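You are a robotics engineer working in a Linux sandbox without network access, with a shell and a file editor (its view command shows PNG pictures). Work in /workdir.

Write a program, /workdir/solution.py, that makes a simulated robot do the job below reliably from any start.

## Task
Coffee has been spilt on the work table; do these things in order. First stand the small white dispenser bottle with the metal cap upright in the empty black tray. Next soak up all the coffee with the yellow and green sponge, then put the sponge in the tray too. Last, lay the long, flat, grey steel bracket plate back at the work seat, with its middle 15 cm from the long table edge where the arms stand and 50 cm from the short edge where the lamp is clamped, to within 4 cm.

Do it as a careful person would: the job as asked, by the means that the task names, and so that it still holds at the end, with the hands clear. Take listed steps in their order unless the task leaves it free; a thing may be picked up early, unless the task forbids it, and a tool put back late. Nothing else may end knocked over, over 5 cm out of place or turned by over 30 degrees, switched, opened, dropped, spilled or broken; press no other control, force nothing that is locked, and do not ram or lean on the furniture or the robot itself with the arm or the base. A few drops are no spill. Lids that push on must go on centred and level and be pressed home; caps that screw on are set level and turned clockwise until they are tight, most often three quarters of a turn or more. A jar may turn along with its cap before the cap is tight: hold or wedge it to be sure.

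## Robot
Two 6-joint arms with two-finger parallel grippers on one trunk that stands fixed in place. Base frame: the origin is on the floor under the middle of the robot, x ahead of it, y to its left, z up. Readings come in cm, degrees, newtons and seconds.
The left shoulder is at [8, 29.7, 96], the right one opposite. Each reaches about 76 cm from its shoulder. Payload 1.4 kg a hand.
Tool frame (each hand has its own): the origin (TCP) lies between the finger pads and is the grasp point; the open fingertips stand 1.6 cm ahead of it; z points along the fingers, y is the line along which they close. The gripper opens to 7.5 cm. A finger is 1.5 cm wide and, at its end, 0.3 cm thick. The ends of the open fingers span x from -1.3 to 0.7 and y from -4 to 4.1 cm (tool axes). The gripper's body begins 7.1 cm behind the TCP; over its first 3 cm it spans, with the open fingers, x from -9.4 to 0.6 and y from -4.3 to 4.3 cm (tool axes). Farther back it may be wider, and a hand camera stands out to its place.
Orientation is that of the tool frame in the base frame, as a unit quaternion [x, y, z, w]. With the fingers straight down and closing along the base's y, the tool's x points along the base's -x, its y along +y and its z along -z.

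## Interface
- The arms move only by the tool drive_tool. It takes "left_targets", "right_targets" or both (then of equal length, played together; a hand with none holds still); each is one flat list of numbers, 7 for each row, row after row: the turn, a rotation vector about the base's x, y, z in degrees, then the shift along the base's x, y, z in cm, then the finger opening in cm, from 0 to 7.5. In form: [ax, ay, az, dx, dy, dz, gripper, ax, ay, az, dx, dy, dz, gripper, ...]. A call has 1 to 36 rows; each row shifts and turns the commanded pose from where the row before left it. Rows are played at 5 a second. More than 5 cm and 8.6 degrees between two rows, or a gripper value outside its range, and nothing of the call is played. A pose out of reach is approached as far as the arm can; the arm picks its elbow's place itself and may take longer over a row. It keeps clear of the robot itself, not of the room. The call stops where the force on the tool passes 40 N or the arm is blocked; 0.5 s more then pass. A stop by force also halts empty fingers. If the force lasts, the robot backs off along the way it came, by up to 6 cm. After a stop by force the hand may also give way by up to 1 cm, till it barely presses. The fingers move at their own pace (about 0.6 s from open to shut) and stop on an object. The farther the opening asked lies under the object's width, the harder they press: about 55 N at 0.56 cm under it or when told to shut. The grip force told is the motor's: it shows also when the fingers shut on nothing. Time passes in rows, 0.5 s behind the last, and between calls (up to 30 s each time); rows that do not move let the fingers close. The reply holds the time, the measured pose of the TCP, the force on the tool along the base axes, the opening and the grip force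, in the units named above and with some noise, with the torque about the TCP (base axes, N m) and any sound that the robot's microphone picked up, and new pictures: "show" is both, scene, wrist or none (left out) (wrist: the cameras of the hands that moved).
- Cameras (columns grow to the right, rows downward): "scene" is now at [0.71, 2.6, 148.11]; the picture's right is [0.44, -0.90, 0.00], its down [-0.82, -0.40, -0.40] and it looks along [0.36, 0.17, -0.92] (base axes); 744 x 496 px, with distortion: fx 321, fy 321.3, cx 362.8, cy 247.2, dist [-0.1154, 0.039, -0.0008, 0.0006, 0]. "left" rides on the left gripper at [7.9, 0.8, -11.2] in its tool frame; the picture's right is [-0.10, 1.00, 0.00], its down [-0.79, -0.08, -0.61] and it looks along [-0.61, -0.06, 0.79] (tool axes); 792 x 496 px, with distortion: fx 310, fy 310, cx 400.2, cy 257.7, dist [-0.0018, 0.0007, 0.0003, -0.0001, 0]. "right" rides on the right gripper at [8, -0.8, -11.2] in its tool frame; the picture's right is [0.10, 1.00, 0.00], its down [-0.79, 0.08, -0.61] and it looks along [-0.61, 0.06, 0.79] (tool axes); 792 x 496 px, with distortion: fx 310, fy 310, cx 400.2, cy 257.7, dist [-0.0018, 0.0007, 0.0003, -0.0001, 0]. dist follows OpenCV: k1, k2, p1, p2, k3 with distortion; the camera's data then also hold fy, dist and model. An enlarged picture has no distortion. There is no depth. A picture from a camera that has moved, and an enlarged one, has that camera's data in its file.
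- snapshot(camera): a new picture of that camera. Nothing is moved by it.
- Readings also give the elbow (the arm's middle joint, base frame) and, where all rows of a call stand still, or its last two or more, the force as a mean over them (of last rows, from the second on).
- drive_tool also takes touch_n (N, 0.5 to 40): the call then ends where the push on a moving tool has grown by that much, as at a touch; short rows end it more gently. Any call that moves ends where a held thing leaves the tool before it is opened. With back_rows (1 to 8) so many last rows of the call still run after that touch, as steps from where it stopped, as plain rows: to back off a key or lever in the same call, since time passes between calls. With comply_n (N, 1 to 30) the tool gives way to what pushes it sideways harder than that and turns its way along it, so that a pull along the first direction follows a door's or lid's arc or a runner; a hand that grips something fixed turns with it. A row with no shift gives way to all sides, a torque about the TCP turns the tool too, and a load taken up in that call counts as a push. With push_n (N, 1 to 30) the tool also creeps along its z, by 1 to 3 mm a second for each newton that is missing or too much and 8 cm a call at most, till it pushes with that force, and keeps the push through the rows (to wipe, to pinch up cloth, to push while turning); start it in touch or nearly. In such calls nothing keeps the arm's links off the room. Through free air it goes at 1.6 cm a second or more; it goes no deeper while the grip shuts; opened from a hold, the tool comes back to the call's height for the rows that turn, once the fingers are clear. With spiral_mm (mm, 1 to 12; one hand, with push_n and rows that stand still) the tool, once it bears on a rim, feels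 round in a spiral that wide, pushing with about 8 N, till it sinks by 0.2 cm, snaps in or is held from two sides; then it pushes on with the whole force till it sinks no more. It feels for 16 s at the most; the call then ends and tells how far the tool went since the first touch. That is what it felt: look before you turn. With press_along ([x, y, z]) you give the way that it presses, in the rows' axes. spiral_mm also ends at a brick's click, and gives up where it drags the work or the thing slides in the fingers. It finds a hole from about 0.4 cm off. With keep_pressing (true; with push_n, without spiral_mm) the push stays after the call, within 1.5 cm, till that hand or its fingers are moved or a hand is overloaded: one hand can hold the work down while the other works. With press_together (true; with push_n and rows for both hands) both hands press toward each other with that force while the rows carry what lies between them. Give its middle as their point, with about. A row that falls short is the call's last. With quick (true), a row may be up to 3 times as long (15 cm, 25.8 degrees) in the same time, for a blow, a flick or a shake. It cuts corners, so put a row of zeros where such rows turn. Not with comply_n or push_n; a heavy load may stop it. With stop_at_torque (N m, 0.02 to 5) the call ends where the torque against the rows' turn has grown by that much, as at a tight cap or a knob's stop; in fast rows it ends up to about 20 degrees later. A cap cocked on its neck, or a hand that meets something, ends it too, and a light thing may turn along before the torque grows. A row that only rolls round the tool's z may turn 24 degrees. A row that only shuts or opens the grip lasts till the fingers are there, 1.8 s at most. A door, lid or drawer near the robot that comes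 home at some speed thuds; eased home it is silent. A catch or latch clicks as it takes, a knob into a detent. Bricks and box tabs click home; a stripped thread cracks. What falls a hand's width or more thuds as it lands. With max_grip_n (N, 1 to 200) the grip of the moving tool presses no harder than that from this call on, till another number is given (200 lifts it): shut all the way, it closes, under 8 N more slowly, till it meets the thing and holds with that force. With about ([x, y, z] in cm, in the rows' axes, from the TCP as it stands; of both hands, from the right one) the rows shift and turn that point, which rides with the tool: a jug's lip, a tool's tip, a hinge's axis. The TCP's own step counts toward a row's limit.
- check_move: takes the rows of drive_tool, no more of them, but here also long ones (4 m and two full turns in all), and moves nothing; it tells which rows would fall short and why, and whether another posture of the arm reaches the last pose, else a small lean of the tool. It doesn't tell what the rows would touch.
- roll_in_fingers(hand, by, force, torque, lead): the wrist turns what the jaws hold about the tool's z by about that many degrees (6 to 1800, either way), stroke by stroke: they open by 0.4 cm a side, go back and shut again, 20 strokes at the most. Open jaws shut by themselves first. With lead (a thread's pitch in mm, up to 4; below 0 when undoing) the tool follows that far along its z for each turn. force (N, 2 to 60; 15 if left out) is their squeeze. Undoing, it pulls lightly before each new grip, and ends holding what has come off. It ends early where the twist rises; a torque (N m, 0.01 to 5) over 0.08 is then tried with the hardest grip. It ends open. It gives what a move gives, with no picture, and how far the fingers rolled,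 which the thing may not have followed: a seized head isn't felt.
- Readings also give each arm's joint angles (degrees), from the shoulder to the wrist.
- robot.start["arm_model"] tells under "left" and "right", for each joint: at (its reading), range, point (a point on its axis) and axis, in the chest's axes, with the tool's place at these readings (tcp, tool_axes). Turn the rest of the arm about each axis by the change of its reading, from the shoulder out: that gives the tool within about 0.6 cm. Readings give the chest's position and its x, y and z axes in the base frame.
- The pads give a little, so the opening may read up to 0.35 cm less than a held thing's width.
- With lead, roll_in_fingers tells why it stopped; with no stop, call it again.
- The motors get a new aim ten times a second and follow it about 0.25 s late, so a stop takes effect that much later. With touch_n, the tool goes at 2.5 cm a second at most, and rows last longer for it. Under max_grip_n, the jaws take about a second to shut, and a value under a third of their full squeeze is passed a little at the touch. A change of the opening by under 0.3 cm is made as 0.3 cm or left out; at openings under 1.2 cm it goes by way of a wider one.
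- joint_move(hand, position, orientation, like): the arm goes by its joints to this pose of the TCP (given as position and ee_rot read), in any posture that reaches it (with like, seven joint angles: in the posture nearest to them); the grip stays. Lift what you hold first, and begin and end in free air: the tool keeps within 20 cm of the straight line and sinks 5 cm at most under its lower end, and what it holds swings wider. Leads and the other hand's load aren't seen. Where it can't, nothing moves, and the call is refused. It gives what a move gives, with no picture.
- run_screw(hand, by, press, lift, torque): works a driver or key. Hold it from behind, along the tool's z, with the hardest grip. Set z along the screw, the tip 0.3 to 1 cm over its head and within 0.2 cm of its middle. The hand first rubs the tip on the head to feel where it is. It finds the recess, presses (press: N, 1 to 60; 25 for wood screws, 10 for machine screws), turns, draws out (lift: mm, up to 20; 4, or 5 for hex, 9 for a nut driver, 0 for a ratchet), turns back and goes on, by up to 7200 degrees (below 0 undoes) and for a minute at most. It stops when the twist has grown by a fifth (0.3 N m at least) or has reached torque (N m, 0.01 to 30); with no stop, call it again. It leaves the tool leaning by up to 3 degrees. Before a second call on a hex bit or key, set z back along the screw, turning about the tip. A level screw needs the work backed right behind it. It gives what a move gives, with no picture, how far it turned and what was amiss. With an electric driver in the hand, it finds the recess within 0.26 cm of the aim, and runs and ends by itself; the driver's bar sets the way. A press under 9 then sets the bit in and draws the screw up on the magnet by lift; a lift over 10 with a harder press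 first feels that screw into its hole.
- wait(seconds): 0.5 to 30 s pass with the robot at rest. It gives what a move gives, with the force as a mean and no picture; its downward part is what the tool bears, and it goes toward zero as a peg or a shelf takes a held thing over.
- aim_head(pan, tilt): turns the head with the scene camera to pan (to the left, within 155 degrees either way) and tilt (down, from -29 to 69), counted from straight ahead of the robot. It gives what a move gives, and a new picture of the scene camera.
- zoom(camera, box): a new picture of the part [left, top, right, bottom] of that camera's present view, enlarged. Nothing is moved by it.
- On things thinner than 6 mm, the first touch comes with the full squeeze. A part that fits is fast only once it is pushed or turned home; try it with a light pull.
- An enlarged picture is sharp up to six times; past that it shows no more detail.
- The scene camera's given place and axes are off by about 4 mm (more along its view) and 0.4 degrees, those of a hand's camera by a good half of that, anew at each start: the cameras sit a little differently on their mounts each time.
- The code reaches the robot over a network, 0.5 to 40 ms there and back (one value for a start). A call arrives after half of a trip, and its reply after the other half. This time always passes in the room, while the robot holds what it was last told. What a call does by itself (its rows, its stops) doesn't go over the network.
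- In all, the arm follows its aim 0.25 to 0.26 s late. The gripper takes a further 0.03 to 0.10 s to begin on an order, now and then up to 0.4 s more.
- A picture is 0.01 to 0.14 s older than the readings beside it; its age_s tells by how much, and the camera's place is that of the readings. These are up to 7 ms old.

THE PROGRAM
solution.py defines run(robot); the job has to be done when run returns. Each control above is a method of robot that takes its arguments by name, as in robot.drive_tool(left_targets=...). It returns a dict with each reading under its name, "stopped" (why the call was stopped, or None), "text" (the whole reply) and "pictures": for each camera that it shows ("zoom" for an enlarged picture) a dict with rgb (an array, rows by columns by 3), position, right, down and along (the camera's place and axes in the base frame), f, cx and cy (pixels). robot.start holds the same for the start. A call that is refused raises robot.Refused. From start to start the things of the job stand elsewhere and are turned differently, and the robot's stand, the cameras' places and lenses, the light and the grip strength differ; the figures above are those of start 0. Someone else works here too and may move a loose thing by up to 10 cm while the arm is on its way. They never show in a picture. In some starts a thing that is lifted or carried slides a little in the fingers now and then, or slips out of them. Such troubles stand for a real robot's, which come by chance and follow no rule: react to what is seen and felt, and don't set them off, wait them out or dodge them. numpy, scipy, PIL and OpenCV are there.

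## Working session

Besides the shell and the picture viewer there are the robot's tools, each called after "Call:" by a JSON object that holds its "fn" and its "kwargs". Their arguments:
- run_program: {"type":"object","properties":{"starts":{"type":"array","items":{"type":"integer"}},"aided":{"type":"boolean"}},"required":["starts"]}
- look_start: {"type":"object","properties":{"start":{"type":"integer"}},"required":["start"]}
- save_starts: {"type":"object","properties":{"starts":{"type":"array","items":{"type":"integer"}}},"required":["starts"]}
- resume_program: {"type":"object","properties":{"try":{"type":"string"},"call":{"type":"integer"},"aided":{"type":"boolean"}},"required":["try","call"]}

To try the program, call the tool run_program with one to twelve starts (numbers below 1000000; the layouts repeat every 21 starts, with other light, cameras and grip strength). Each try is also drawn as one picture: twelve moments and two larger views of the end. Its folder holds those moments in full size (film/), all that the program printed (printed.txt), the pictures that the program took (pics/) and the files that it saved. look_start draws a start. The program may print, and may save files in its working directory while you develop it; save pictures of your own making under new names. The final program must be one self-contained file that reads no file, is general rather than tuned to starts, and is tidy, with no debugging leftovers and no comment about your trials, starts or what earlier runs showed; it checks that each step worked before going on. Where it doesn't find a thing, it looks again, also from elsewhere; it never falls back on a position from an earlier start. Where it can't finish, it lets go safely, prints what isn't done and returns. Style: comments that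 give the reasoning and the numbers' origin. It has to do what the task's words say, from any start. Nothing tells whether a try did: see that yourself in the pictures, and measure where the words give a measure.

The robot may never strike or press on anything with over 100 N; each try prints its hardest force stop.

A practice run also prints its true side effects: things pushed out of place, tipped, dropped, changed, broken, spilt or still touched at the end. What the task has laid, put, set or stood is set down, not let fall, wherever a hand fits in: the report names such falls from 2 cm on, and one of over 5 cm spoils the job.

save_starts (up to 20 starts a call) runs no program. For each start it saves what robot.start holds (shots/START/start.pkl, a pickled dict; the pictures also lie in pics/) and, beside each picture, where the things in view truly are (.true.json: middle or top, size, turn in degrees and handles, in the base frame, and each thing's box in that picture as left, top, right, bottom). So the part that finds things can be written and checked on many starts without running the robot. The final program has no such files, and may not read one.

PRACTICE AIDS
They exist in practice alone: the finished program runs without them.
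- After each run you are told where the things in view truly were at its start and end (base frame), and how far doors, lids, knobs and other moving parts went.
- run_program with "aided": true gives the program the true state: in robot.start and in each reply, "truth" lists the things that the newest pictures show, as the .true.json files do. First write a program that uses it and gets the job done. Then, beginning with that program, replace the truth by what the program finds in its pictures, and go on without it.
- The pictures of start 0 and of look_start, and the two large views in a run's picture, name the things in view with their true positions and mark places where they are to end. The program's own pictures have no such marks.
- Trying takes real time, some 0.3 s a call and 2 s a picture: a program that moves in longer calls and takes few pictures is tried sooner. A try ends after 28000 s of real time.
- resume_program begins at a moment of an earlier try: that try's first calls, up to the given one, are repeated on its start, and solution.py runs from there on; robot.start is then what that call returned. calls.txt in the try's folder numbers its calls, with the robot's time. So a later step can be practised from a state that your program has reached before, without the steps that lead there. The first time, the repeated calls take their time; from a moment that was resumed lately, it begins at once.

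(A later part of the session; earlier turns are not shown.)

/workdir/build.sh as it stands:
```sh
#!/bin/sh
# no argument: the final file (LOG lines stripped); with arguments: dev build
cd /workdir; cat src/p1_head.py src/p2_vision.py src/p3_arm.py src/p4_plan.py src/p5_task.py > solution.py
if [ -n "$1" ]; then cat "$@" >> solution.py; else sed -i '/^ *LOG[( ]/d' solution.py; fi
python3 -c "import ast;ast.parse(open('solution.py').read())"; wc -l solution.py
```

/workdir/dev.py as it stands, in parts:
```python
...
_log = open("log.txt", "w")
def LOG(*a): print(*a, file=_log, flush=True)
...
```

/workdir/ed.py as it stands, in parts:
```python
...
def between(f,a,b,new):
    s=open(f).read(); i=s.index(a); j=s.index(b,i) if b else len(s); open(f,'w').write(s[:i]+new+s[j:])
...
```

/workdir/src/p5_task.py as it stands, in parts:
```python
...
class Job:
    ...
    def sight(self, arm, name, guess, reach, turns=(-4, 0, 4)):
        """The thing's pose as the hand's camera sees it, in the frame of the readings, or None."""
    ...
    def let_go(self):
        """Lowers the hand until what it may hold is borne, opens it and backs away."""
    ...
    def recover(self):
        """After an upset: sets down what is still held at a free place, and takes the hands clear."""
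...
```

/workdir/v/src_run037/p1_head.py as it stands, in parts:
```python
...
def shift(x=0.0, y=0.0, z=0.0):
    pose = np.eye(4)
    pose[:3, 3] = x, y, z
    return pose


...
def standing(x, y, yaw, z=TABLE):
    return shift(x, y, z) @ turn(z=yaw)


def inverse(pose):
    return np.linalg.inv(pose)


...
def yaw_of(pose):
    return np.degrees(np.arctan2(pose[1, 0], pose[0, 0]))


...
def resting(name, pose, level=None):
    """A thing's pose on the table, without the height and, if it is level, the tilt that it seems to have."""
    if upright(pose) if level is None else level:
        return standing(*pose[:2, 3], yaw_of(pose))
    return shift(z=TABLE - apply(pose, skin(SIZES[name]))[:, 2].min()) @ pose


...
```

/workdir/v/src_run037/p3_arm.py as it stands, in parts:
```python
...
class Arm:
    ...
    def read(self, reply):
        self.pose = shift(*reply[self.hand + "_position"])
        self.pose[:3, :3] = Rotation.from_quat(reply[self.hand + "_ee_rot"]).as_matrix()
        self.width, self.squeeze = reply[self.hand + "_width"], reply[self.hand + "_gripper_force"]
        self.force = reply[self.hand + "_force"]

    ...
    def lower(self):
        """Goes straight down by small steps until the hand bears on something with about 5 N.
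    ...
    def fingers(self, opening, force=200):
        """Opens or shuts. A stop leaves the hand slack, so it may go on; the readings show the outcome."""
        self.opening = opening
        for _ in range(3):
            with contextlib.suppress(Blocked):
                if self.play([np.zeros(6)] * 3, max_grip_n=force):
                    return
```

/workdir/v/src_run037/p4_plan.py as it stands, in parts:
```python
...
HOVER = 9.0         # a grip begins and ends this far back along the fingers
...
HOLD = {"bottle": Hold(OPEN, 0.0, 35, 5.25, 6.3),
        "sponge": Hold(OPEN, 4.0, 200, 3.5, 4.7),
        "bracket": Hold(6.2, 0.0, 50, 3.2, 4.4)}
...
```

```bash
cd /workdir && cat src/p4_plan.py; cat dev.py; cat ed.py; cat sm.sh
```

```text
# ------------------------------------------------------------------------------------ planning

LIFT = 4.2          # things are carried this high: 2 cm over the tray's rim, with little way to fall
HOVER = 9.0         # a grip begins and ends this far back along the fingers
BERTH = 1.2         # more room for the sliding sponge, since it would drag along what it brushes

# For each thing: the opening before the grip, the opening asked in the grip, its force, and the
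# openings between which it is well held (the bottle's cap, 5.1 wide, lies outside them).
# The sponge is held by a fixed squeeze of 2.5 cm (about 9 N); shut on, it would pop out.
Hold = collections.namedtuple("Hold", "wide narrow force least most")
HOLD = {"bottle": Hold(OPEN, 0.0, 35, 5.25, 6.3),
        "sponge": Hold(OPEN, 4.0, 200, 3.5, 4.7),
        "bracket": Hold(6.2, 0.0, 50, 3.2, 4.4)}


def grips(name, pose=np.eye(4)):
    """The tool's poses in the thing's frame that grip it at such a pose, each with a cost.

    Tilt is for reach; it ends where the hand's camera would meet the table.
    """
    if lying(pose):          # the bottle: the more nearly from its cap's side, the easier it is stood up
        for tilt, yaw, skew, roll in grid(range(40, 136, 5), range(0, 360, 90), (0, -10, 10), (0, 180)):
            place = turn(z=yaw) @ shift(-0.7, 0, 5 if tilt < 90 else 4)
            yield place @ pointing(skew, tilt) @ turn(z=roll), tilt / 12 + abs(skew) / 12
    elif name == "bottle":          # by the body's flat sides, above its centre of mass
        for tilt, yaw, skew in grid(range(0, 61, 5), range(0, 360, 90), (0, -10, 10)):
            cost = abs(tilt - 15) / 30 + abs(skew) / 12
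            yield shift(z=max(5, tilt / 10)) @ pointing(yaw + skew, tilt), cost
    else:          # across the width; the tips just over the table, or on it for the thin plate
        if name == "bracket":          # off its middle only where there is no room for that
            spots = [(0, 0.0, 0), (-3.5, 0.0, 6), (3.5, 0.0, 6)]
        else:          # higher up if it leans on a rim
            spots = [(0, 0.7, 0)] if upright(pose) else [(0, 0.7, 0), (0, 1.6, 3)]
        tilts = (0, 10, 20, 30, 35, 40, 45)
        for (along, height, cost), tilt, yaw in itertools.product(spots, tilts, (0, 180)):
            tip = apply(pointing(0, tilt), [0.7, 0, FINGERTIP])          # the fingers' lowest corner
            place = shift(along if height else along - tip[0], 0, height - tip[2])
            yield turn(z=yaw) @ place @ pointing(0, tilt), tilt / 25 + cost


def lifted(pose):
    return shift(z=LIFT) @ pose


def worth(gap):
    """The merit of so much room. The first centimetre counts most, as that is what the arms are off by."""
    return 2 * np.log(np.clip(gap, 0.01, 3.5))


def under_sponge(poses, spots):
    """How far each spot lies inside the rim of the sponge's sole, at each pose.

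    The sole's corners are rounded by 1 cm, and the fingers' squeeze narrows it to about 5 cm.
    """
    out = abs((spots - poses[:, None, :3, 3]) @ poses[:, :3, :2]) - np.divide([SPONGE[0], 5], 2) + 1
    return 1 - np.linalg.norm(np.maximum(out, 0), axis=-1) - np.minimum(out.max(-1), 0)


class Table:
    """What is known of the table and the things on it, and the plans that follow from it."""

    def __init__(self):
        self.near = self.right = None          # x of the edge by the arms, y of the edge by the lamp
        self.things = {}                       # the last seen pose of each thing
        self.spill = self.wet = None           # the points that the coffee covered, and still covers
        self.caution = 0.0                     # how much wider than known things are taken to be on a way
        self.misses = []                       # the tool's poses of grips that did not come off

    @property
    def seat(self):
        return standing(self.near + SEAT[0], self.right + SEAT[1], 0)

    def in_place(self, name):
        if name == "bracket":          # of the 4 cm allowed, 1.5 are left for the camera's error
            return apart(self.things[name], self.seat) < 2.5
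        # What stands level within the tray's outline is on its floor; 0.5 cm are left for the camera.
        points = apply(inverse(self.things["tray"]) @ self.things[name], skin(SIZES[name]))[:, :2]
        return upright(self.things[name]) and (abs(points) < np.divide(TRAY[:2], 2) + 0.5).all()

    def obstacles(self, but=None):
        boxes = [(pose, SIZES[name]) for name, pose in self.things.items() if name not in (but, "tray")]
        if "lamp" in self.things:
            boxes.append((self.things["lamp"], (2 * POLE_RADIUS, 2 * POLE_RADIUS, 60)))
        if "tray" in self.things:
            tray, (long, wide, high) = self.things["tray"], TRAY
            for side in (-0.5, 0.5):
                boxes += [(tray @ shift(x=side * (long - TRAY_WALL)), (TRAY_WALL, wide, high)),
                          (tray @ shift(y=side * (wide - TRAY_WALL)), (long, TRAY_WALL, high))]
        return boxes

    def room(self, hand, poses, name=None, grip=None, pad=0.0):
        """The arm's room at these poses with the thing in this grip, if other things were so much wider.

        An empty hand keeps 3 cm over the table, where small tools lie about.
        """
        boxes = [(pose, np.add(size, [2 * pad, 2 * pad, 0])) for pose, size in self.obstacles(name)]
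        if name:
            return room(hand, poses, SIZES[name][1], boxes, apply(inverse(grip), skin(SIZES[name])))
        return room(hand, poses, OPEN, [*boxes, (standing(60, 40, 0), (100, 200, 3.0))])

    def ease(self, hand, name, poses):
        """How well the open hand can come to these grips and leave them; minus infinity if it cannot."""
        ways = [poses, lifted(poses), poses @ shift(z=-HOVER / 2), poses @ shift(z=-HOVER)]
        slack = np.min([posture(hand, way)[0] for way in ways], axis=0)
        reached, has = slack > 0.4, np.zeros(len(poses))
        if reached.any():
            has[reached] = np.min([room(hand, way[reached], HOLD[name].wide, self.obstacles(name))
                                   for way in ways], axis=0)
        return np.where(has > 0.4, worth(has) + np.log(np.clip(slack, 0.01, 8)), -np.inf)

    def way(self, hand, start, goal, name=None, grip=None):
        """The poses of a free way, or None. A load rises only where there is no other way."""
        if name:
            choices = [[stepped(pose, [0, 0, yaw, x, y, z]) for pose in line(start, goal, 4)
                        for x, y, yaw in grid([-8, -4, 0, 5], [-6, 0, 6], [-40, 0, 40])] for z in (0, 4)]
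        else:
            choices = [[shift(*by) @ pose for pose in line(start, goal, 5)
                        for by in grid([-14, -7, 0, 7], [-7, 0, 7], [0, 7])]
                       + [outstretched(hand, heading, 21) for heading in range(-60, 61, 15)]]
        ways = (route(start, goal, vias, functools.partial(self.room, hand, name=name, grip=grip, pad=pad))
                for pad in sorted({self.caution, 0.0}, reverse=True) for vias in choices)
        return next(filter(None, ways), None)

    def places(self, name, poses, merits):
        """Of these places, those where the thing fits, with its room there added to their merit."""
        points = np.array([apply(pose, skin(SIZES[name])) for pose in poses])
        gaps = gaps_to([STAND, *self.obstacles(name)], points).min(1)
        return [(pose, merit + worth(gap)) for pose, merit, gap in zip(poses, merits, gaps) if gap > 0.7]

    def sponge_places(self):
        floor = self.things["tray"] @ shift(z=TRAY_FLOOR)
        spots = grid(np.arange(-6, 6.1, 1), [-2.5, 0, 2.5], range(0, 360, 15))
        return self.places("sponge", [floor @ standing(*spot, 0) for spot in spots], np.zeros(len(spots)))

    def bottle_places(self):
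        """The places at the tray's ends, each the better the more easily the sponge can go beside it."""
        places = []
        for x, y in grid([-6, 6], [-2.5, 0, 2.5]):
            spot = self.things["tray"] @ shift(x, y, TRAY_FLOOR)
            later = copy.copy(self)
            later.things = {**self.things, "bottle": spot}
            poses, merits = map(np.array, zip(*later.sponge_places()))
            outlook = max((merits + later.ease(hand, "sponge", poses @ grip)).max() - cost
                          for hand in BASES for grip, cost in list(grips("sponge"))[::2])
            poses = [spot @ turn(z=yaw) for yaw in range(0, 360, 15)]
            places += self.places("bottle", poses, [max(outlook, -40)] * len(poses))
        return places

    def bracket_places(self):
        spots = grid([-1.2, 0, 1.2], [-1.2, 0, 1.2], range(0, 360, 10))
        return self.places("bracket", [self.seat @ standing(*spot, 0) for spot in spots],
                           -np.hypot(spots[:, 0], spots[:, 1]))

    def stops(self, name, aim):
        """Free places on the bare strip along the near edge; the nearer to the aim, the better."""
        poses = [standing(self.near + x, self.right + y, yaw)
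                 for x, y, yaw in grid([12, 18, 24], range(20, 69, 6), range(0, 360, 30))]
        if name == "bottle":          # it is moved while the coffee is still there
            poses = [pose for pose in poses if np.linalg.norm(self.spill - pose[:3, 3], axis=1).min() > 7]
        merits, thing = [-20 - apart(pose, aim) / 10 for pose in poses], self.things[name]
        if lying(thing):          # it may first have to be laid where a hand gets at it from the cap's side
            laid = np.array(poses) @ shift(*-apply(thing, [0, 0, BOTTLE[2] / 2])[:2], -TABLE) @ thing
            outlook = np.max([self.ease(hand, name, laid @ grip) for hand in BASES
                              for grip, cost in grips(name, thing) if cost < 4], axis=0)
            poses, merits = [*poses, *laid], [*merits, *(2 * outlook - 50)]
        return self.places(name, poses, merits)

    def destinations(self, name):
        """The places where the thing is to go. Far less wanted: stops on the way, to change the grip."""
        if name == "bracket":
            return self.bracket_places() + self.stops(name, self.seat)
        places = self.bottle_places() if name == "bottle" else self.sponge_places()
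        return places + self.stops(name, self.things["tray"])

    def ranked(self, hand, name, start, grip, places):
        """The best few of the places that the hand reaches from start with this grip, with their merits."""
        if not places:
            return []
        poses, merits = map(np.array, zip(*places))
        merits = merits + self.ease(hand, name, poses @ grip)
        # The farther the thing has to be turned, the harder it is to find a way for it.
        merits -= Rotation.from_matrix((poses @ grip)[:, :3, :3] @ start[:3, :3].T).magnitude() / 2
        return [(merits[k], poses[k]) for k in np.argsort(-merits)[:4] if merits[k] > -np.inf]

    def takes(self, name):
        """The merits, hands and grips that can take the thing and bring it to its place, the best first."""
        thing, places, plans = self.things[name], self.destinations(name), []
        options, costs = map(np.array, zip(*grips(name, thing)))
        for hand in BASES:
            merits = 1.5 * self.ease(hand, name, thing @ options) - costs
            for miss in self.misses:          # rather try another way than the same again
                merits -= [max(2 - length(miss, pose) / 4, 0) for pose in thing @ options]
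            plans += [(merits[k] + more, hand, options[k], place)
                      for k in np.argsort(-merits)[:20] if merits[k] > -np.inf
                      for more, place in self.ranked(hand, name, thing @ options[k], options[k], places)[:1]]
        for merit, hand, grip, place in sorted(plans, key=lambda plan: -plan[0])[:12]:
            if (self.way(hand, PARKED[hand], thing @ grip @ shift(z=-HOVER))
                    and self.way(hand, lifted(thing @ grip), lifted(place @ grip), name, grip)):
                yield merit, hand, grip

    def lanes_at(self, hand, grip, yaw):
        """The tool's way that sweeps the sponge, so turned, over the coffee; and the share that it covers.

        A spot counts in full from 1.5 cm inside the sponge's rim, since that much the hand may be off.
        """
        spots = self.wet
        frame = standing(*spots.mean(0)[:2], yaw)
        across, along, _ = apply(inverse(frame), spots).T
        # The sponge goes broadside on and 2.2 cm past the rim; lanes overlap by 4 cm at least.
        half = max(np.ptp(across) / 2 - SPONGE[0] / 2 + 2.2, 0)
        middles = across.min() + np.ptp(across) / 2 + np.linspace(-half, half, int(np.ceil(half / 2.75)) + 1)
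        way = []
        for number, middle in enumerate(middles):
            ends = along[abs(across - middle) < SPONGE[0] / 2]
            for stop in np.linspace(ends.min() - 1, ends.max() + 1, 9)[::(-1) ** number] if len(ends) else ():
                # Where the tray or the bracket is near, the lane swerves round it.
                sides = middle + np.array(sorted(np.arange(-3, 3.1, 0.5), key=abs))
                poses = [frame @ shift(side, stop) @ grip for side in sides]
                free = self.room(hand, poses, "sponge", grip, BERTH) > 1
                way += [poses[free.argmax()]] if free.any() else []
        if not way:
            return way, 0.0
        return way, np.clip(under_sponge(way @ inverse(grip), spots).max(0) / 1.5, 0, 1).mean()

    def lanes(self, hand, grip):
        """The best of these ways, and its share: one that covers all, is short and leaves room."""
        best = (-np.inf, None, 0.0)
        for yaw in range(0, 360, 15):
            way, share = self.lanes_at(hand, grip, yaw)
            links = np.array([pose for a, b in zip(way, way[1:]) for pose in line(a, b, 4)])
            rooms = self.room(hand, links, "sponge", grip, BERTH) if len(links) else np.zeros(1)
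            if rooms.min() > 0.3:
                slack = min(posture(hand, links)[0].min(), 20)
                merit = 100 * share + worth(rooms).mean() + slack / 10 - len(way) / 9
                best = max(best, (merit, way, share), key=lambda plan: plan[0])
        return best[1:]

    def wiping_takes(self):
        """The takes of the sponge, ranked also by the coffee they get at: 2 % are worth a change of grip."""
        def rank(take):
            merit, hand, grip = take
            # Slanting by over 35 degrees, fingertips may dig into the table. Near full stretch the hand
            # sways, and from 25 degrees on they may catch the sponge's edge.
            stretched = posture(hand, (self.things["sponge"] @ grip)[None])[0][0] < 4
            slanting = -grip[2, 2] < (0.9 if stretched else 0.8)
            return merit + 1000 * self.lanes(hand, grip)[1] - 20 * slanting

        return iter(sorted(self.takes("sponge"), key=rank, reverse=True))

    def clearance(self, poses):
        """How far the sponge at each pose stays from the other things seen from above, or lies over them."""
        boxes = [(shift(z=-50) @ pose, (*SIZES[name][:2], 100))
                 for name, pose in self.things.items() if name != "sponge"]
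        sole = grid(*(np.linspace(-side / 2, side / 2, 13) for side in SPONGE[:2]), [0])
        return gaps_to(boxes, np.array([apply(pose, sole) for pose in poses])).min(1)

    def dab(self, hand, grip, spots, pad, yaw):
        """A short stroke that ends with the sponge on the spots, coming head-on to whatever is near them."""
        def has(poses):
            return np.minimum(self.room(hand, poses @ grip, "sponge", grip, pad), self.clearance(poses) - pad)

        steps = np.arange(-4.5, 4.6, 0.5)
        ends = np.array([standing(*(spots.mean(0)[:2] + [x, y]), yaw + by)
                         for x, y, by in grid(steps, steps, range(-90, 91, 15))])
        ends = ends[has(ends) > 0.3]
        if not len(ends):
            return None
        # Cover is given up only for room to the things; the robot keeps clear of itself anyway.
        inside, gap = under_sponge(ends, spots).min(1), self.clearance(ends) - pad
        end = ends[(np.minimum(np.minimum(inside, gap), 2.2) + 0.02 * (inside + np.minimum(gap, 3))).argmax()]
        strokes = [line(shift(5 * np.cos(way), 5 * np.sin(way)) @ end, end, 4)
                   for way in np.radians(range(0, 360, 20))]
        return list(max(strokes, key=lambda poses: worth(has(poses)).sum()) @ grip)


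# ---- development only
np.set_printoptions(suppress=True, linewidth=200)
_log = open("log.txt", "w")
def LOG(*a): print(*a, file=_log, flush=True)
_play = Arm.play
def _logged(self, steps, **options):
    try:
        return _play(self, steps, **options)
    finally:
        LOG("    .", self.hand[0], len(steps), self.pose[:3, 3].round(1), difference(self.goal, self.pose).round(1), self.width, self.force)
_read = Arm.read
def _read2(self, reply):
    _read(self, reply); self.reply = reply
    if "out of reach" in reply.get("text", ""): LOG("SHORT", reply["text"][reply["text"].index("out of reach"):][:300].split("\n")[0])
Arm.play, Arm.read = _logged, _read2
def sub(f,a,b):
    s=open(f).read(); assert s.count(a)==1,(f,a,s.count(a)); open(f,'w').write(s.replace(a,b))
def between(f,a,b,new):
    s=open(f).read(); i=s.index(a); j=s.index(b,i) if b else len(s); open(f,'w').write(s[:i]+new+s[j:])
H,V,A,P,T=('src/%s.py'%n for n in ('p1_head','p2_vision','p3_arm','p4_plan','p5_task'))
#!/bin/sh
python3 res.py $1 "${2:-^(take|UPSET|lanes|brown|SHORT|dab)|False$}" | sed 's/^SHORT.*/SHORT/; s/  */ /g' | cut -c1-90 | uniq | awk '{printf "%s | ", $0} END{print ""}' | sed 's/== runs\//\n/g'
```

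```bash
cd /workdir && ls; ls -d runs/* 2>/dev/null | tail; sed -n 140,160p $(find . -path '*037*427*' -name calls.txt | head -1) | cut -c1-260
```

```text
base.py
build.sh
d.py
dev.py
disp1.txt
drop.py
e1.py
e2.py
e3.py
e4.py
ed.py
film.py
fit2.py
fit_self.py
geo.py
lint.py
log.txt
meas.py
mont.py
ovl.py
pics
res.py
rim.py
runs
shots
sights.py
slip.py
sm.sh
solution.py
src
start0
t_b2.py
t_bot.py
t_corner.py
t_dab.py
t_dab2.py
t_disp.py
t_drop.py
t_exit.py
t_film.py
t_film2.py
t_green.py
t_h2.py
t_h3.py
t_h4.py
t_h5.py
t_h6.py
t_holes.py
t_lean.py
t_lie.py
t_mc.py
t_moved.py
t_pass.py
t_plan.py
t_ring.py
t_shape.py
t_sight.py
t_stuck.py
t_tilt.py
t_tip.py
t_touch.py
t_tum.py
t_wt.py
t_wt2.py
t_wt3.py
tv.py
tv2.py
v
wipeplot.py
x1.py
x2.py
x5.py
runs/037_start428
runs/037_start429
runs/037_start430
runs/037_start431
runs/038_start427
runs/039_start427
runs/040_start427
runs/041_start427
runs/042_start427
runs/043_start427
140 137.2 s drive_tool
141 137.9 s drive_tool
142 138.6 s drive_tool
143 139.3 s drive_tool
144 140.0 s drive_tool
145 140.7 s drive_tool
146 141.4 s drive_tool
147 142.2 s drive_tool
148 143.5 s drive_tool
149 146.0 s drive_tool
150 149.7 s drive_tool
151 149.7 s zoom
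152 149.9 s zoom
153 150.1 s zoom
154 150.4 s zoom
155 153.4 s zoom
156 153.7 s zoom
157 154.1 s zoom
158 154.7 s zoom
159 156.0 s aim_head
160 156.0 s zoom
```

```bash
cd /workdir && python3 - <<'E'
from ed import *
between(T,'    def let_go(self):','    def recover(self):','''    def let_go(self):
        """Lowers the hand until what it may hold is borne, opens it and backs away."""
        arm, name, wide = self.arm, self.held, HOLD[self.held].wide
        arm.hold = None
        laden = arm.width > 0.1 and arm.squeeze > 1.5
        if laden:
            pressed = arm.lower()
            LOG("  lowered", round(arm.pose[2, 3] - self.grip[2, 3], 2), round(pressed, 1), arm.force)
            arm.move(shift(z=pressed) @ arm.goal, within=8)          # else the freed hand would jump down
        if arm.width > 0.1:          # empty fingers stay shut, lest they knock over what they have lost
            arm.fingers(wide)
        self.table.things[name] = resting(name, arm.pose @ inverse(self.grip))
        self.arm = self.held = self.grip = None
        release = arm.pose
        arm.move(release @ shift(z=-HOVER), pace=1.0)
        arm.opening = wide
        # The soft sponge may catch on a fingertip and rise with it. Going down again strips it off.
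        for _ in range(2 if laden and name == "sponge" else 0):
            if self.sight(arm, name, self.table.things[name], 2.5, (-8, 0, 8)) is not None:
                break
            LOG("CLING")
            arm.move(release @ shift(z=-2), release @ shift(z=-HOVER), pace=1.0)

''')
E
cat > h_cling.py <<'E'

def run(robot):
    pics = robot.start.setdefault("pictures", {})
    for hand in ("left", "right"):
        r = robot.snapshot(camera=hand)
        pics[hand] = r["pictures"][hand]
        if hand == "left": t = r["truth"]
    t = t.get("things", t) if isinstance(t, dict) else t
    s = [x for x in t if x["name"] == "sponge"][0]
    print(s)
    job = Job(robot)
    arm = job.arm = job.arms["left"]
    job.held = "sponge"
    arm.opening = 4.0
    yaw = yaw_of(arm.pose)
    job.grip = inverse(standing(*s["centre"][:2], yaw)) @ arm.pose
    arm.lower = lambda: 0.0
    _move = arm.move
    first = [True]
    def move(*a, **k):
        if first[0]:
            first[0] = False
            return
        _move(*a, **k)
    arm.move = move
    job.let_go()
    t = robot.snapshot(camera="left")["truth"]
    t = t.get("things", t) if isinstance(t, dict) else t
    print([x for x in t if x["name"] == "sponge"])
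    _log.close(); print(open("log.txt").read())
E
./build.sh dev.py h_cling.py
```

```text
1620 solution.py
```

Call:
{"fn": "resume_program", "kwargs": {"try": "037_start427", "call": 147, "aided": true}}

```text
start 427: the program ran to its end; ended at 150 s after 9 calls; force stops 0; side effects: none; picture: runs/044_start427/film.png
truly, at the start (base frame, cm): alcohol dispenser middle [46.9, -26.9, 79.6], turned 6.0 degrees; parts tray top [53.7, -4.5, 75.4], turned 97.0 degrees; sponge middle [38.8, 18.5, 76.6]; steel bracket middle [36.5, -6.0, 75.1], turned -148.0 degrees; stained table front top [25.0, 7.0, 75.0], turned -90.0 degrees; lamp switch middle [42.5, -33.6, 78.2], turned to 12.0 degrees (shut -12.0, open 12.0); pliers middle [29.9, 37.8, 75.8], turned -178.0 degrees; black parts tray middle [53.7, -4.5, 76.1], turned 97.0 degrees; keyboard flat lead middle [31.7, 49.6, 77.7], turned to -0.1 degrees (shut -25.0, open 150.0); keyboard flat lead end middle [37.0, 51.4, 78.3], turned to -0.0 degrees (shut -25.0, open 150.0); insulating tape middle [69.2, 12.0, 75.9], turned -90.0 degrees; small screwdriver middle [56.1, 50.5, 76.7], turned 84.0 degrees; mobile phone middle [71.2, -25.0, 75.4], turned 0.0 degrees; tweezers arm middle [52.0, 55.4, 76.1], turned to -0.0 degrees (shut 0.0, open 3.0); steel tweezers middle [52.0, 54.9, 75.6], turned -94.0 degrees; torch middle [71.2, 0.0, 77.2], turned -90.0 degrees
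truly, at the end (base frame, cm): alcohol dispenser middle [52.5, -11.7, 80.0], turned 101.0 degrees; parts tray top [53.7, -4.5, 75.4], turned 97.0 degrees; sponge middle [38.9, 16.6, 76.6]; steel bracket middle [36.5, -6.0, 75.1], turned -148.0 degrees; stained table front top [25.0, 7.0, 75.0], turned -90.0 degrees; pliers middle [29.9, 37.8, 75.8], turned -178.0 degrees; black parts tray middle [53.7, -4.5, 76.1], turned 97.0 degrees; lamp switch middle [42.5, -33.6, 78.2], turned to 12.0 degrees (shut -12.0, open 12.0); insulating tape middle [69.2, 12.0, 75.9], turned -90.0 degrees; torch middle [71.2, 0.0, 77.2], turned -90.0 degrees
truly, parts that move: lamp switch turns from -12 (shut) to 12 (open) degrees: 12 at the start, 12 to 12 on the way, 12 at the end; keyboard flat lead turns from -25 (shut) to 150 (open) degrees: -0.1 at the start, -0.1 to -0.1 on the way, -0.1 at the end; keyboard flat lead end turns from -25 (shut) to 150 (open) degrees: -0 at the start, -0 to -0 on the way, -0 at the end; tweezers arm turns from 0 (shut) to 3 (open) degrees: -0 at the start, -0 to -0 on the way, -0 at the end
{'name': 'sponge', 'centre': [38.5, 16.6, 76.6], 'corners': [[43.3, 14.4, 75.5], [39.0, 21.9, 75.4], [33.7, 18.8, 77.9], [38.1, 11.4, 75.4]], 'top_z': 78.3}
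[{'name': 'sponge', 'centre': [38.9, 16.6, 76.6], 'corners': [[43.9, 14.6, 75.3], [38.7, 22.0, 75.3], [33.8, 18.5, 77.9], [39.0, 11.2, 77.9]], 'top_z': 78.2}]
  lowered 75.0 0.0 [2.4, -0.3, 2.5]
    . l 3 [38.4 15.6 77. ] [-0.3  0.   0.1  0.1  0.  -0. ] 7.49 [-2.1, 0.4, 2.6]
    . l 9 [37.2 16.6 84.7] [ 1.   1.8  0.1 -0.7  0.2 -1.2] 7.49 [-0.3, 0.4, -3.4]
  fit sponge left 0.43
  sight 0.14 False
CLING
    . l 8 [38.4 15.8 78.9] [-0.1 -0.1 -0.1  0.2  0.1 -0.1] 7.49 [-0.7, 0.4, 1.5]
    . l 7 [37.3 16.6 84.8] [ 0.9  1.6  0.1 -0.7  0.3 -1.2] 7.49 [-0.8, 0.5, -1.9]
  fit sponge left 0.98
  sight 0.18 [-3.9 -2.3  5.6  0.6 -1.5  0. ]
```

```bash
cd /workdir && ./build.sh dev.py
```

```text
1590 solution.py
```

Call:
{"fn": "run_program", "kwargs": {"starts": [432,433,434,435,436,437,438,439,440]}}

```text
start 432: the program ran to its end; ended at 440 s after 407 calls; force stops 0; side effects: none; picture: runs/045_start432/film.png
truly, at the start (base frame, cm): alcohol dispenser middle [56.9, -20.5, 79.6], turned -22.0 degrees; parts tray top [56.9, 4.2, 75.4], turned 88.0 degrees; sponge middle [43.2, 32.1, 76.6]; steel bracket middle [26.0, -12.4, 75.1], turned -95.0 degrees; stained table front top [30.0, 12.0, 75.0], turned -90.0 degrees; lamp switch middle [47.5, -28.6, 78.2], turned to 12.0 degrees (shut -12.0, open 12.0); pliers middle [34.9, 42.8, 75.8], turned -178.0 degrees; black parts tray middle [56.9, 4.2, 76.1], turned 88.0 degrees; keyboard flat lead middle [36.7, 54.6, 77.7], turned to -0.1 degrees (shut -25.0, open 150.0)
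truly, at the end (base frame, cm): alcohol dispenser middle [53.4, -3.5, 80.0], turned -2.0 degrees; parts tray top [56.9, 4.2, 75.4], turned 88.0 degrees; sponge middle [57.3, 9.5, 77.0]; steel bracket middle [33.6, 16.1, 75.1], turned -94.0 degrees; stained table front top [30.0, 12.0, 75.0], turned -90.0 degrees; keyboard flat lead middle [36.7, 54.6, 77.7], turned to -0.1 degrees (shut -25.0, open 150.0); keyboard flat lead end middle [42.0, 56.4, 78.3], turned to -0.0 degrees (shut -25.0, open 150.0); big flat screwdriver middle [36.3, 71.0, 77.0], turned 65.0 degrees; laptop top case middle [37.1, 69.0, 75.6], turned -90.0 degrees; new laptop keyboard middle [40.2, 69.3, 75.6], turned -90.0 degrees; pliers middle [34.9, 42.8, 75.8], turned -178.0 degrees; silicone repair mat middle [45.7, 68.3, 75.4], turned -90.0 degrees; steel pry tool middle [50.4, 65.6, 75.4], turned -92.0 degrees; black plastic strip middle [52.2, 71.8, 75.7], turned -106.0 degrees; plastic chip middle [54.5, 66.6, 75.3], turned -82.0 degrees; tweezers arm middle [57.0, 60.4, 76.1], turned to -0.0 degrees (shut 0.0, open 3.0)
truly, parts that move: lamp switch turns from -12 (shut) to 12 (open) degrees: 12 at the start, 12 to 12 on the way, 12 at the end; keyboard flat lead turns from -25 (shut) to 150 (open) degrees: -0.1 at the start, -0.1 to -0.1 on the way, -0.1 at the end; keyboard flat lead end turns from -25 (shut) to 150 (open) degrees: -0 at the start, -0 to -0 on the way, -0 at the end; tweezers arm turns from 0 (shut) to 3 (open) degrees: -0 at the start, -0 to -0 on the way, -0 at the end
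Beginning the step again: the bottle is no longer where it was
The job is done.

start 433: the program ran to its end; ended at 616 s after 583 calls; force stops 0; side effects: none; picture: runs/045_start433/film.png
truly, at the start (base frame, cm): alcohol dispenser middle [47.5, -6.4, 79.6], turned -119.0 degrees; parts tray top [49.7, 12.6, 75.4], turned 92.0 degrees; sponge middle [57.4, 32.4, 76.6]; steel bracket middle [28.3, -3.2, 75.1], turned 107.0 degrees; stained table front top [30.0, 12.0, 75.0], turned -90.0 degrees; lamp switch middle [47.5, -28.6, 78.2], turned to 12.0 degrees (shut -12.0, open 12.0); pliers middle [34.9, 42.8, 75.8], turned -178.0 degrees; black parts tray middle [49.7, 12.6, 76.1], turned 92.0 degrees; keyboard flat lead middle [36.7, 54.6, 77.7], turned to -0.1 degrees (shut -25.0, open 150.0); keyboard flat lead end middle [42.0, 56.4, 78.3], turned to -0.0 degrees (shut -25.0, open 150.0)
truly, at the end (base frame, cm): alcohol dispenser middle [50.0, 6.2, 80.0], turned -176.0 degrees; parts tray top [49.5, 13.5, 75.4], turned 90.0 degrees; sponge middle [50.2, 17.5, 77.0]; steel bracket middle [34.4, 14.7, 75.1], turned -10.0 degrees; stained table front top [30.0, 12.0, 75.0], turned -90.0 degrees; keyboard flat lead middle [36.7, 54.6, 77.7], turned to -0.1 degrees (shut -25.0, open 150.0); keyboard flat lead end middle [42.0, 56.4, 78.3], turned to -0.0 degrees (shut -25.0, open 150.0); big flat screwdriver middle [36.3, 71.0, 77.0], turned 65.0 degrees; laptop top case middle [37.1, 69.0, 75.6], turned -90.0 degrees; new laptop keyboard middle [40.2, 69.3, 75.6], turned -90.0 degrees; silicone repair mat middle [45.7, 68.3, 75.4], turned -90.0 degrees; steel pry tool middle [50.4, 65.6, 75.4], turned -92.0 degrees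; pliers middle [34.9, 42.8, 75.8], turned -178.0 degrees; black plastic strip middle [52.2, 71.8, 75.7], turned -106.0 degrees; tweezers arm middle [57.0, 60.4, 76.1], turned to -0.0 degrees (shut 0.0, open 3.0); steel tweezers middle [57.0, 59.9, 75.6], turned -94.0 degrees
truly, parts that move: lamp switch turns from -12 (shut) to 12 (open) degrees: 12 at the start, 12 to 12 on the way, 12 at the end; keyboard flat lead turns from -25 (shut) to 150 (open) degrees: -0.1 at the start, -0.1 to -0.1 on the way, -0.1 at the end; keyboard flat lead end turns from -25 (shut) to 150 (open) degrees: -0 at the start, -0 to -0 on the way, -0 at the end; tweezers arm turns from 0 (shut) to 3 (open) degrees: -0 at the start, -0 to -0 on the way, -0 at the end
Beginning the step again: the left hand has lost its hold
The job is done.

start 434: the program ran to its end; ended at 451 s after 435 calls; force stops 0; side effects: none; picture: runs/045_start434/film.png
truly, at the start (base frame, cm): alcohol dispenser middle [61.6, -21.3, 79.6], turned -95.0 degrees; parts tray top [61.8, 14.4, 75.4], turned -84.0 degrees; sponge middle [55.1, 38.1, 76.6]; steel bracket middle [29.7, -23.3, 75.1], turned 115.0 degrees; stained table front top [30.0, 12.0, 75.0], turned -90.0 degrees; lamp switch middle [47.5, -28.5, 78.2], turned to 12.0 degrees (shut -12.0, open 12.0); pliers middle [34.9, 42.8, 75.8], turned -178.0 degrees; black parts tray middle [61.8, 14.4, 76.1], turned -84.0 degrees; keyboard flat lead middle [36.7, 54.7, 77.7], turned to -0.1 degrees (shut -25.0, open 150.0)
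truly, at the end (base frame, cm): alcohol dispenser middle [59.0, 7.1, 80.0], turned -56.0 degrees; parts tray top [61.7, 14.4, 75.4], turned -84.0 degrees; sponge middle [62.0, 19.4, 77.0]; steel bracket middle [33.7, 13.7, 75.1], turned 36.0 degrees; stained table front top [30.0, 12.0, 75.0], turned -90.0 degrees; keyboard flat lead middle [36.7, 54.7, 77.7], turned to -0.1 degrees (shut -25.0, open 150.0); keyboard flat lead end middle [42.0, 56.5, 78.3], turned to -0.0 degrees (shut -25.0, open 150.0); big flat screwdriver middle [36.3, 71.0, 77.0], turned 65.0 degrees; laptop top case middle [37.1, 69.0, 75.6], turned -90.0 degrees; new laptop keyboard middle [40.2, 69.3, 75.6], turned -90.0 degrees; pliers middle [34.9, 42.8, 75.8], turned -178.0 degrees; silicone repair mat middle [45.7, 68.3, 75.4], turned -90.0 degrees; steel pry tool middle [50.4, 65.6, 75.4], turned -92.0 degrees; black plastic strip middle [52.2, 71.9, 75.7], turned -106.0 degrees; tweezers arm middle [57.0, 60.4, 76.1], turned to -0.0 degrees (shut 0.0, open 3.0); steel tweezers middle [57.0, 59.9, 75.6], turned -94.0 degrees
truly, parts that move: lamp switch turns from -12 (shut) to 12 (open) degrees: 12 at the start, 12 to 12 on the way, 12 at the end; keyboard flat lead turns from -25 (shut) to 150 (open) degrees: -0.1 at the start, -0.1 to -0.1 on the way, -0.1 at the end; keyboard flat lead end turns from -25 (shut) to 150 (open) degrees: -0 at the start, -0 to -0 on the way, -0 at the end; tweezers arm turns from 0 (shut) to 3 (open) degrees: -0 at the start, -0 to -0 on the way, -0 at the end
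The job is done.

start 435: the program ran to its end; ended at 488 s after 442 calls; force stops 0; side effects: none; picture: runs/045_start435/film.png
truly, at the start (base frame, cm): alcohol dispenser middle [43.3, -13.1, 79.6], turned 13.0 degrees; parts tray top [50.3, 7.4, 75.4], turned -2.0 degrees; sponge middle [37.1, 36.3, 76.6]; steel bracket middle [26.6, -16.8, 75.1], turned -174.0 degrees; stained table front top [30.0, 17.0, 75.0], turned -90.0 degrees; pliers middle [34.9, 47.8, 75.8], turned -178.0 degrees; lamp switch middle [47.5, -23.5, 78.2], turned to 12.0 degrees (shut -12.0, open 12.0); black parts tray middle [50.3, 7.4, 76.1], turned -2.0 degrees; keyboard flat lead middle [36.7, 59.7, 77.7], turned to -0.1 degrees (shut -25.0, open 150.0); insulating tape middle [70.0, 26.1, 75.9], turned -90.0 degrees; keyboard flat lead end middle [42.0, 61.5, 78.3], turned to -0.0 degrees (shut -25.0, open 150.0); torch middle [72.0, 14.1, 77.2], turned -90.0 degrees; small screwdriver middle [61.1, 60.5, 76.7], turned 84.0 degrees; tweezers arm middle [57.0, 65.4, 76.1], turned to -0.0 degrees (shut 0.0, open 3.0)
truly, at the end (base frame, cm): alcohol dispenser middle [54.7, 3.7, 80.0], turned 0.0 degrees; parts tray top [50.3, 7.4, 75.4], turned -2.0 degrees; sponge middle [45.5, 6.1, 77.0]; steel bracket middle [34.0, 20.4, 75.1], turned 179.0 degrees; stained table front top [30.0, 17.0, 75.0], turned -90.0 degrees; keyboard flat lead middle [36.7, 59.7, 77.7], turned to -0.1 degrees (shut -25.0, open 150.0); keyboard flat lead end middle [42.0, 61.5, 78.3], turned to -0.0 degrees (shut -25.0, open 150.0); big flat screwdriver middle [36.3, 76.0, 77.0], turned 65.0 degrees; laptop top case middle [37.1, 74.0, 75.6], turned -90.0 degrees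; pliers middle [34.9, 47.8, 75.8], turned -178.0 degrees; new laptop keyboard middle [40.2, 74.3, 75.6], turned -90.0 degrees; steel pry tool middle [50.4, 70.6, 75.4], turned -92.0 degrees; silicone repair mat middle [45.7, 73.3, 75.4], turned -90.0 degrees; tweezers arm middle [57.0, 65.4, 76.1], turned to -0.0 degrees (shut 0.0, open 3.0); plastic chip middle [54.4, 71.6, 75.3], turned -82.0 degrees; steel tweezers middle [57.0, 64.9, 75.6], turned -94.0 degrees
truly, parts that move: lamp switch turns from -12 (shut) to 12 (open) degrees: 12 at the start, 12 to 12 on the way, 12 at the end; keyboard flat lead turns from -25 (shut) to 150 (open) degrees: -0.1 at the start, -0.1 to -0.1 on the way, -0.1 at the end; keyboard flat lead end turns from -25 (shut) to 150 (open) degrees: -0 at the start, -0 to -0 on the way, -0 at the end; tweezers arm turns from 0 (shut) to 3 (open) degrees: -0 at the start, -0 to -0 on the way, -0 at the end
Beginning the step again: the bottle is no longer where it was
The job is done.

start 436: the program ran to its end; ended at 435 s after 421 calls; force stops 0; side effects: none; picture: runs/045_start436/film.png
truly, at the start (base frame, cm): alcohol dispenser middle [39.9, -14.1, 79.6], turned 167.0 degrees; parts tray top [53.4, 4.0, 75.4], turned -90.0 degrees; sponge middle [33.8, 30.9, 76.6]; steel bracket middle [29.1, -26.0, 75.1], turned 35.0 degrees; stained table front top [25.0, 12.0, 75.0], turned -90.0 degrees; lamp switch middle [42.5, -28.5, 78.2], turned to 12.0 degrees (shut -12.0, open 12.0); pliers middle [29.9, 42.8, 75.8], turned -178.0 degrees; black parts tray middle [53.4, 4.0, 76.1], turned -90.0 degrees; keyboard flat lead middle [31.7, 54.7, 77.7], turned to -0.1 degrees (shut -25.0, open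 150.0)
truly, at the end (base frame, cm): alcohol dispenser middle [50.6, -2.2, 80.0], turned -178.0 degrees; parts tray top [53.4, 4.0, 75.4], turned -90.0 degrees; sponge middle [52.5, 7.4, 77.0]; steel bracket middle [29.2, 15.5, 75.1], turned 159.0 degrees; stained table front top [25.0, 12.0, 75.0], turned -90.0 degrees; keyboard flat lead end middle [37.0, 56.5, 78.3], turned to -0.0 degrees (shut -25.0, open 150.0); keyboard flat lead middle [31.7, 54.7, 77.7], turned to -0.1 degrees (shut -25.0, open 150.0); big flat screwdriver middle [31.3, 71.0, 77.0], turned 65.0 degrees; new laptop keyboard middle [35.2, 69.3, 75.6], turned -90.0 degrees; laptop top case middle [32.1, 69.0, 75.6], turned -90.0 degrees; silicone repair mat middle [40.7, 68.3, 75.4], turned -90.0 degrees; steel pry tool middle [45.4, 65.6, 75.4], turned -92.0 degrees; black plastic strip middle [47.2, 71.9, 75.7], turned -106.0 degrees; plastic chip middle [49.4, 66.6, 75.3], turned -82.0 degrees; tweezers arm middle [52.0, 60.4, 76.1], turned to -0.0 degrees (shut 0.0, open 3.0); steel tweezers middle [52.0, 59.9, 75.6], turned -94.0 degrees
truly, parts that move: lamp switch turns from -12 (shut) to 12 (open) degrees: 12 at the start, 12 to 12 on the way, 12 at the end; keyboard flat lead turns from -25 (shut) to 150 (open) degrees: -0.1 at the start, -0.1 to -0.1 on the way, -0.1 at the end; keyboard flat lead end turns from -25 (shut) to 150 (open) degrees: -0 at the start, -0 to -0 on the way, -0 at the end; tweezers arm turns from 0 (shut) to 3 (open) degrees: -0 at the start, -0 to -0 on the way, -0 at the end
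The job is done.

start 437: the program ran to its end; ended at 442 s after 407 calls; force stops 0; side effects: none; picture: runs/045_start437/film.png
truly, at the start (base frame, cm): alcohol dispenser middle [51.8, -10.1, 79.6], turned -178.0 degrees; parts tray top [52.0, 7.3, 75.4], turned 171.0 degrees; sponge middle [41.1, 32.1, 76.6]; steel bracket middle [27.7, -0.5, 75.1], turned -38.0 degrees; stained table front top [30.0, 17.0, 75.0], turned -90.0 degrees; lamp switch middle [47.5, -23.5, 78.2], turned to 12.0 degrees (shut -12.0, open 12.0); pliers middle [34.9, 47.8, 75.8], turned -178.0 degrees; black parts tray middle [52.0, 7.3, 76.1], turned 171.0 degrees; keyboard flat lead end middle [42.0, 61.5, 78.3], turned to -0.0 degrees (shut -25.0, open 150.0); insulating tape middle [72.8, 22.0, 75.9], turned -90.0 degrees; small screwdriver middle [61.1, 60.5, 76.7], turned 84.0 degrees; torch middle [74.8, 10.0, 77.2], turned -90.0 degrees
truly, at the end (base frame, cm): alcohol dispenser middle [56.9, 2.6, 80.0], turned -172.0 degrees; parts tray top [52.0, 7.3, 75.4], turned 171.0 degrees; sponge middle [46.4, 8.0, 77.0]; steel bracket middle [34.6, 19.1, 75.1], turned -12.0 degrees; stained table front top [30.0, 17.0, 75.0], turned -90.0 degrees; keyboard flat lead middle [36.7, 59.7, 77.7], turned to -0.1 degrees (shut -25.0, open 150.0); keyboard flat lead end middle [42.0, 61.5, 78.3], turned to -0.0 degrees (shut -25.0, open 150.0); big flat screwdriver middle [36.3, 76.0, 77.0], turned 65.0 degrees; pliers middle [34.9, 47.8, 75.8], turned -178.0 degrees; laptop top case middle [37.1, 74.0, 75.6], turned -90.0 degrees; new laptop keyboard middle [40.2, 74.3, 75.6], turned -90.0 degrees; steel pry tool middle [50.4, 70.6, 75.4], turned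 -92.0 degrees; silicone repair mat middle [45.7, 73.3, 75.4], turned -90.0 degrees; tweezers arm middle [57.0, 65.4, 76.1], turned to -0.0 degrees (shut 0.0, open 3.0); steel tweezers middle [57.0, 64.9, 75.6], turned -94.0 degrees; black plastic strip middle [52.2, 76.9, 75.7], turned -106.0 degrees
truly, parts that move: lamp switch turns from -12 (shut) to 12 (open) degrees: 12 at the start, 12 to 12 on the way, 12 at the end; keyboard flat lead end turns from -25 (shut) to 150 (open) degrees: -0 at the start, -0 to -0 on the way, -0 at the end; tweezers arm turns from 0 (shut) to 3 (open) degrees: -0 at the start, -0 to -0 on the way, -0 at the end; keyboard flat lead turns from -25 (shut) to 150 (open) degrees: -0.1 at the start, -0.1 to -0.1 on the way, -0.1 at the end
The job is done.

start 438: the program ran to its end; ended at 467 s after 437 calls; force stops 0; side effects: none; picture: runs/045_start438/film.png
truly, at the start (base frame, cm): alcohol dispenser middle [39.0, -1.0, 79.6], turned 175.0 degrees; parts tray top [51.7, 15.1, 75.4], turned -168.0 degrees; sponge middle [49.4, 36.7, 76.6]; steel bracket middle [25.4, 1.0, 75.1], turned -132.0 degrees; stained table front top [30.0, 17.0, 75.0], turned -90.0 degrees; pliers middle [34.9, 47.8, 75.8], turned -178.0 degrees; keyboard flat lead middle [36.7, 59.6, 77.7], turned to -0.1 degrees (shut -25.0, open 150.0); lamp switch middle [47.5, -23.6, 78.2], turned to 12.0 degrees (shut -12.0, open 12.0); keyboard flat lead end middle [42.0, 61.4, 78.3], turned to -0.0 degrees (shut -25.0, open 150.0); black parts tray middle [51.7, 15.1, 76.1], turned -168.0 degrees; small screwdriver middle [61.1, 60.5, 76.7], turned 84.0 degrees; big flat screwdriver middle [36.3, 76.0, 77.0], turned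 65.0 degrees; tweezers arm middle [57.1, 65.4, 76.1], turned to -0.0 degrees (shut 0.0, open 3.0); steel tweezers middle [57.0, 64.9, 75.6], turned -94.0 degrees; steel pry tool middle [50.4, 70.6, 75.4], turned -92.0 degrees; laptop top case middle [37.1, 74.0, 75.6], turned -90.0 degrees
truly, at the end (base frame, cm): alcohol dispenser middle [57.8, 16.5, 80.0], turned -166.0 degrees; parts tray top [51.7, 15.1, 75.4], turned -168.0 degrees; sponge middle [46.8, 15.2, 77.0]; steel bracket middle [32.3, 20.3, 75.1], turned 160.0 degrees; stained table front top [30.0, 17.0, 75.0], turned -90.0 degrees; keyboard flat lead middle [36.7, 59.6, 77.7], turned to -0.1 degrees (shut -25.0, open 150.0); keyboard flat lead end middle [42.0, 61.4, 78.3], turned to -0.0 degrees (shut -25.0, open 150.0); big flat screwdriver middle [36.3, 76.0, 77.0], turned 65.0 degrees; pliers middle [34.9, 47.8, 75.8], turned -178.0 degrees; laptop top case middle [37.1, 74.0, 75.6], turned -90.0 degrees; new laptop keyboard middle [40.2, 74.3, 75.6], turned -90.0 degrees; steel pry tool middle [50.4, 70.6, 75.4], turned -92.0 degrees; silicone repair mat middle [45.7, 73.3, 75.4], turned -90.0 degrees; tweezers arm middle [57.1, 65.4, 76.1], turned to -0.0 degrees (shut 0.0, open 3.0); steel tweezers middle [57.0, 64.9, 75.6], turned -94.0 degrees; plastic chip middle [54.5, 71.6, 75.3], turned -82.0 degrees
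truly, parts that move: keyboard flat lead turns from -25 (shut) to 150 (open) degrees: -0.1 at the start, -0.1 to -0.1 on the way, -0.1 at the end; lamp switch turns from -12 (shut) to 12 (open) degrees: 12 at the start, 12 to 12 on the way, 12 at the end; keyboard flat lead end turns from -25 (shut) to 150 (open) degrees: -0 at the start, -0 to -0 on the way, -0 at the end; tweezers arm turns from 0 (shut) to 3 (open) degrees: -0 at the start, -0 to -0 on the way, -0 at the end; kitchen scale tare button slides from 0 (shut) to 2 (open) mm: -0 at the start, -0 to -0 on the way, -0 at the end
The job is done.

start 439: the program ran to its end; ended at 353 s after 358 calls; force stops 0; side effects: none; picture: runs/045_start439/film.png
truly, at the start (base frame, cm): alcohol dispenser middle [52.4, -16.8, 79.6], turned -47.0 degrees; parts tray top [58.7, 1.6, 75.4], turned 93.0 degrees; sponge middle [57.8, 24.9, 76.6]; steel bracket middle [29.7, -17.2, 75.1], turned 21.0 degrees; stained table front top [35.0, 17.0, 75.0], turned -90.0 degrees; lamp switch middle [52.5, -23.6, 78.2], turned to 12.0 degrees (shut -12.0, open 12.0); black parts tray middle [58.7, 1.6, 76.1], turned 93.0 degrees; pliers middle [39.9, 47.8, 75.8], turned -178.0 degrees
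truly, at the end (base frame, cm): alcohol dispenser middle [58.0, -4.9, 80.0], turned -92.0 degrees; parts tray top [58.7, 1.6, 75.4], turned 93.0 degrees; sponge middle [59.3, 5.8, 77.0]; steel bracket middle [39.2, 19.6, 75.1], turned 17.0 degrees; stained table front top [35.0, 17.0, 75.0], turned -90.0 degrees; keyboard flat lead middle [41.7, 59.6, 77.7], turned to -0.1 degrees (shut -25.0, open 150.0); keyboard flat lead end middle [47.0, 61.4, 78.3], turned to -0.0 degrees (shut -25.0, open 150.0); big flat screwdriver middle [41.3, 76.0, 77.0], turned 65.0 degrees; pliers middle [39.9, 47.8, 75.8], turned -178.0 degrees; laptop top case middle [42.1, 74.0, 75.6], turned -90.0 degrees; new laptop keyboard middle [45.2, 74.3, 75.6], turned -90.0 degrees; silicone repair mat middle [50.7, 73.3, 75.4], turned -90.0 degrees; steel pry tool middle [55.4, 70.6, 75.4], turned -92.0 degrees; tweezers arm middle [62.1, 65.4, 76.1], turned to -0.0 degrees (shut 0.0, open 3.0); black plastic strip middle [57.2, 76.8, 75.7], turned -106.0 degrees; steel tweezers middle [62.0, 64.9, 75.6], turned -94.0 degrees
truly, parts that move: lamp switch turns from -12 (shut) to 12 (open) degrees: 12 at the start, 12 to 12 on the way, 12 at the end; keyboard flat lead end turns from -25 (shut) to 150 (open) degrees: -0 at the start, -0 to -0 on the way, -0 at the end; keyboard flat lead turns from -25 (shut) to 150 (open) degrees: -0.1 at the start, -0.1 to -0.1 on the way, -0.1 at the end; tweezers arm turns from 0 (shut) to 3 (open) degrees: -0 at the start, -0 to -0 on the way, -0 at the end
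The job is done.

start 440: the program ran to its end; ended at 462 s after 441 calls; force stops 0; side effects: none; picture: runs/045_start440/film.png
truly, at the start (base frame, cm): alcohol dispenser middle [66.3, -8.3, 79.6], turned -18.0 degrees; parts tray top [61.1, 13.9, 75.4], turned 1.0 degrees; sponge middle [39.7, 33.5, 76.6]; steel bracket middle [35.3, -12.6, 75.1], turned 128.0 degrees; stained table front top [35.0, 17.0, 75.0], turned -90.0 degrees; lamp switch middle [52.5, -23.6, 78.2], turned to 12.0 degrees (shut -12.0, open 12.0); pliers middle [39.9, 47.8, 75.8], turned -178.0 degrees; black parts tray middle [61.1, 13.9, 76.1], turned 1.0 degrees; keyboard flat lead middle [41.7, 59.6, 77.7], turned to -0.1 degrees (shut -25.0, open 150.0); keyboard flat lead end middle [47.0, 61.4, 78.3], turned to -0.0 degrees (shut -25.0, open 150.0)
truly, at the end (base frame, cm): alcohol dispenser middle [66.1, 16.7, 80.0], turned 1.0 degrees; parts tray top [61.1, 13.9, 75.4], turned 1.0 degrees; sponge middle [54.6, 12.4, 77.0]; steel bracket middle [40.7, 20.2, 75.1], turned 132.0 degrees; stained table front top [35.0, 17.0, 75.0], turned -90.0 degrees; keyboard flat lead middle [41.7, 59.6, 77.7], turned to -0.1 degrees (shut -25.0, open 150.0); keyboard flat lead end middle [47.0, 61.4, 78.3], turned to -0.0 degrees (shut -25.0, open 150.0); big flat screwdriver middle [41.3, 76.0, 77.0], turned 65.0 degrees; pliers middle [39.9, 47.8, 75.8], turned -178.0 degrees; laptop top case middle [42.1, 74.0, 75.6], turned -90.0 degrees; new laptop keyboard middle [45.2, 74.3, 75.6], turned -90.0 degrees; silicone repair mat middle [50.7, 73.3, 75.4], turned -90.0 degrees; steel pry tool middle [55.4, 70.6, 75.4], turned -92.0 degrees; plastic chip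 middle [59.5, 71.6, 75.3], turned -82.0 degrees; black plastic strip middle [57.2, 76.8, 75.7], turned -106.0 degrees; tweezers arm middle [62.1, 65.4, 76.1], turned to -0.0 degrees (shut 0.0, open 3.0)
truly, parts that move: lamp switch turns from -12 (shut) to 12 (open) degrees: 12 at the start, 12 to 12 on the way, 12 at the end; keyboard flat lead turns from -25 (shut) to 150 (open) degrees: -0.1 at the start, -0.1 to -0.1 on the way, -0.1 at the end; keyboard flat lead end turns from -25 (shut) to 150 (open) degrees: -0 at the start, -0 to -0 on the way, -0 at the end; tweezers arm turns from 0 (shut) to 3 (open) degrees: -0 at the start, -0 to -0 on the way, -0 at the end; kitchen scale tare button slides from 0 (shut) to 2 (open) mm: -0 at the start, -0 to -0 on the way, -0 at the end
Beginning the step again: the bottle is no longer where it was
The job is done.
```

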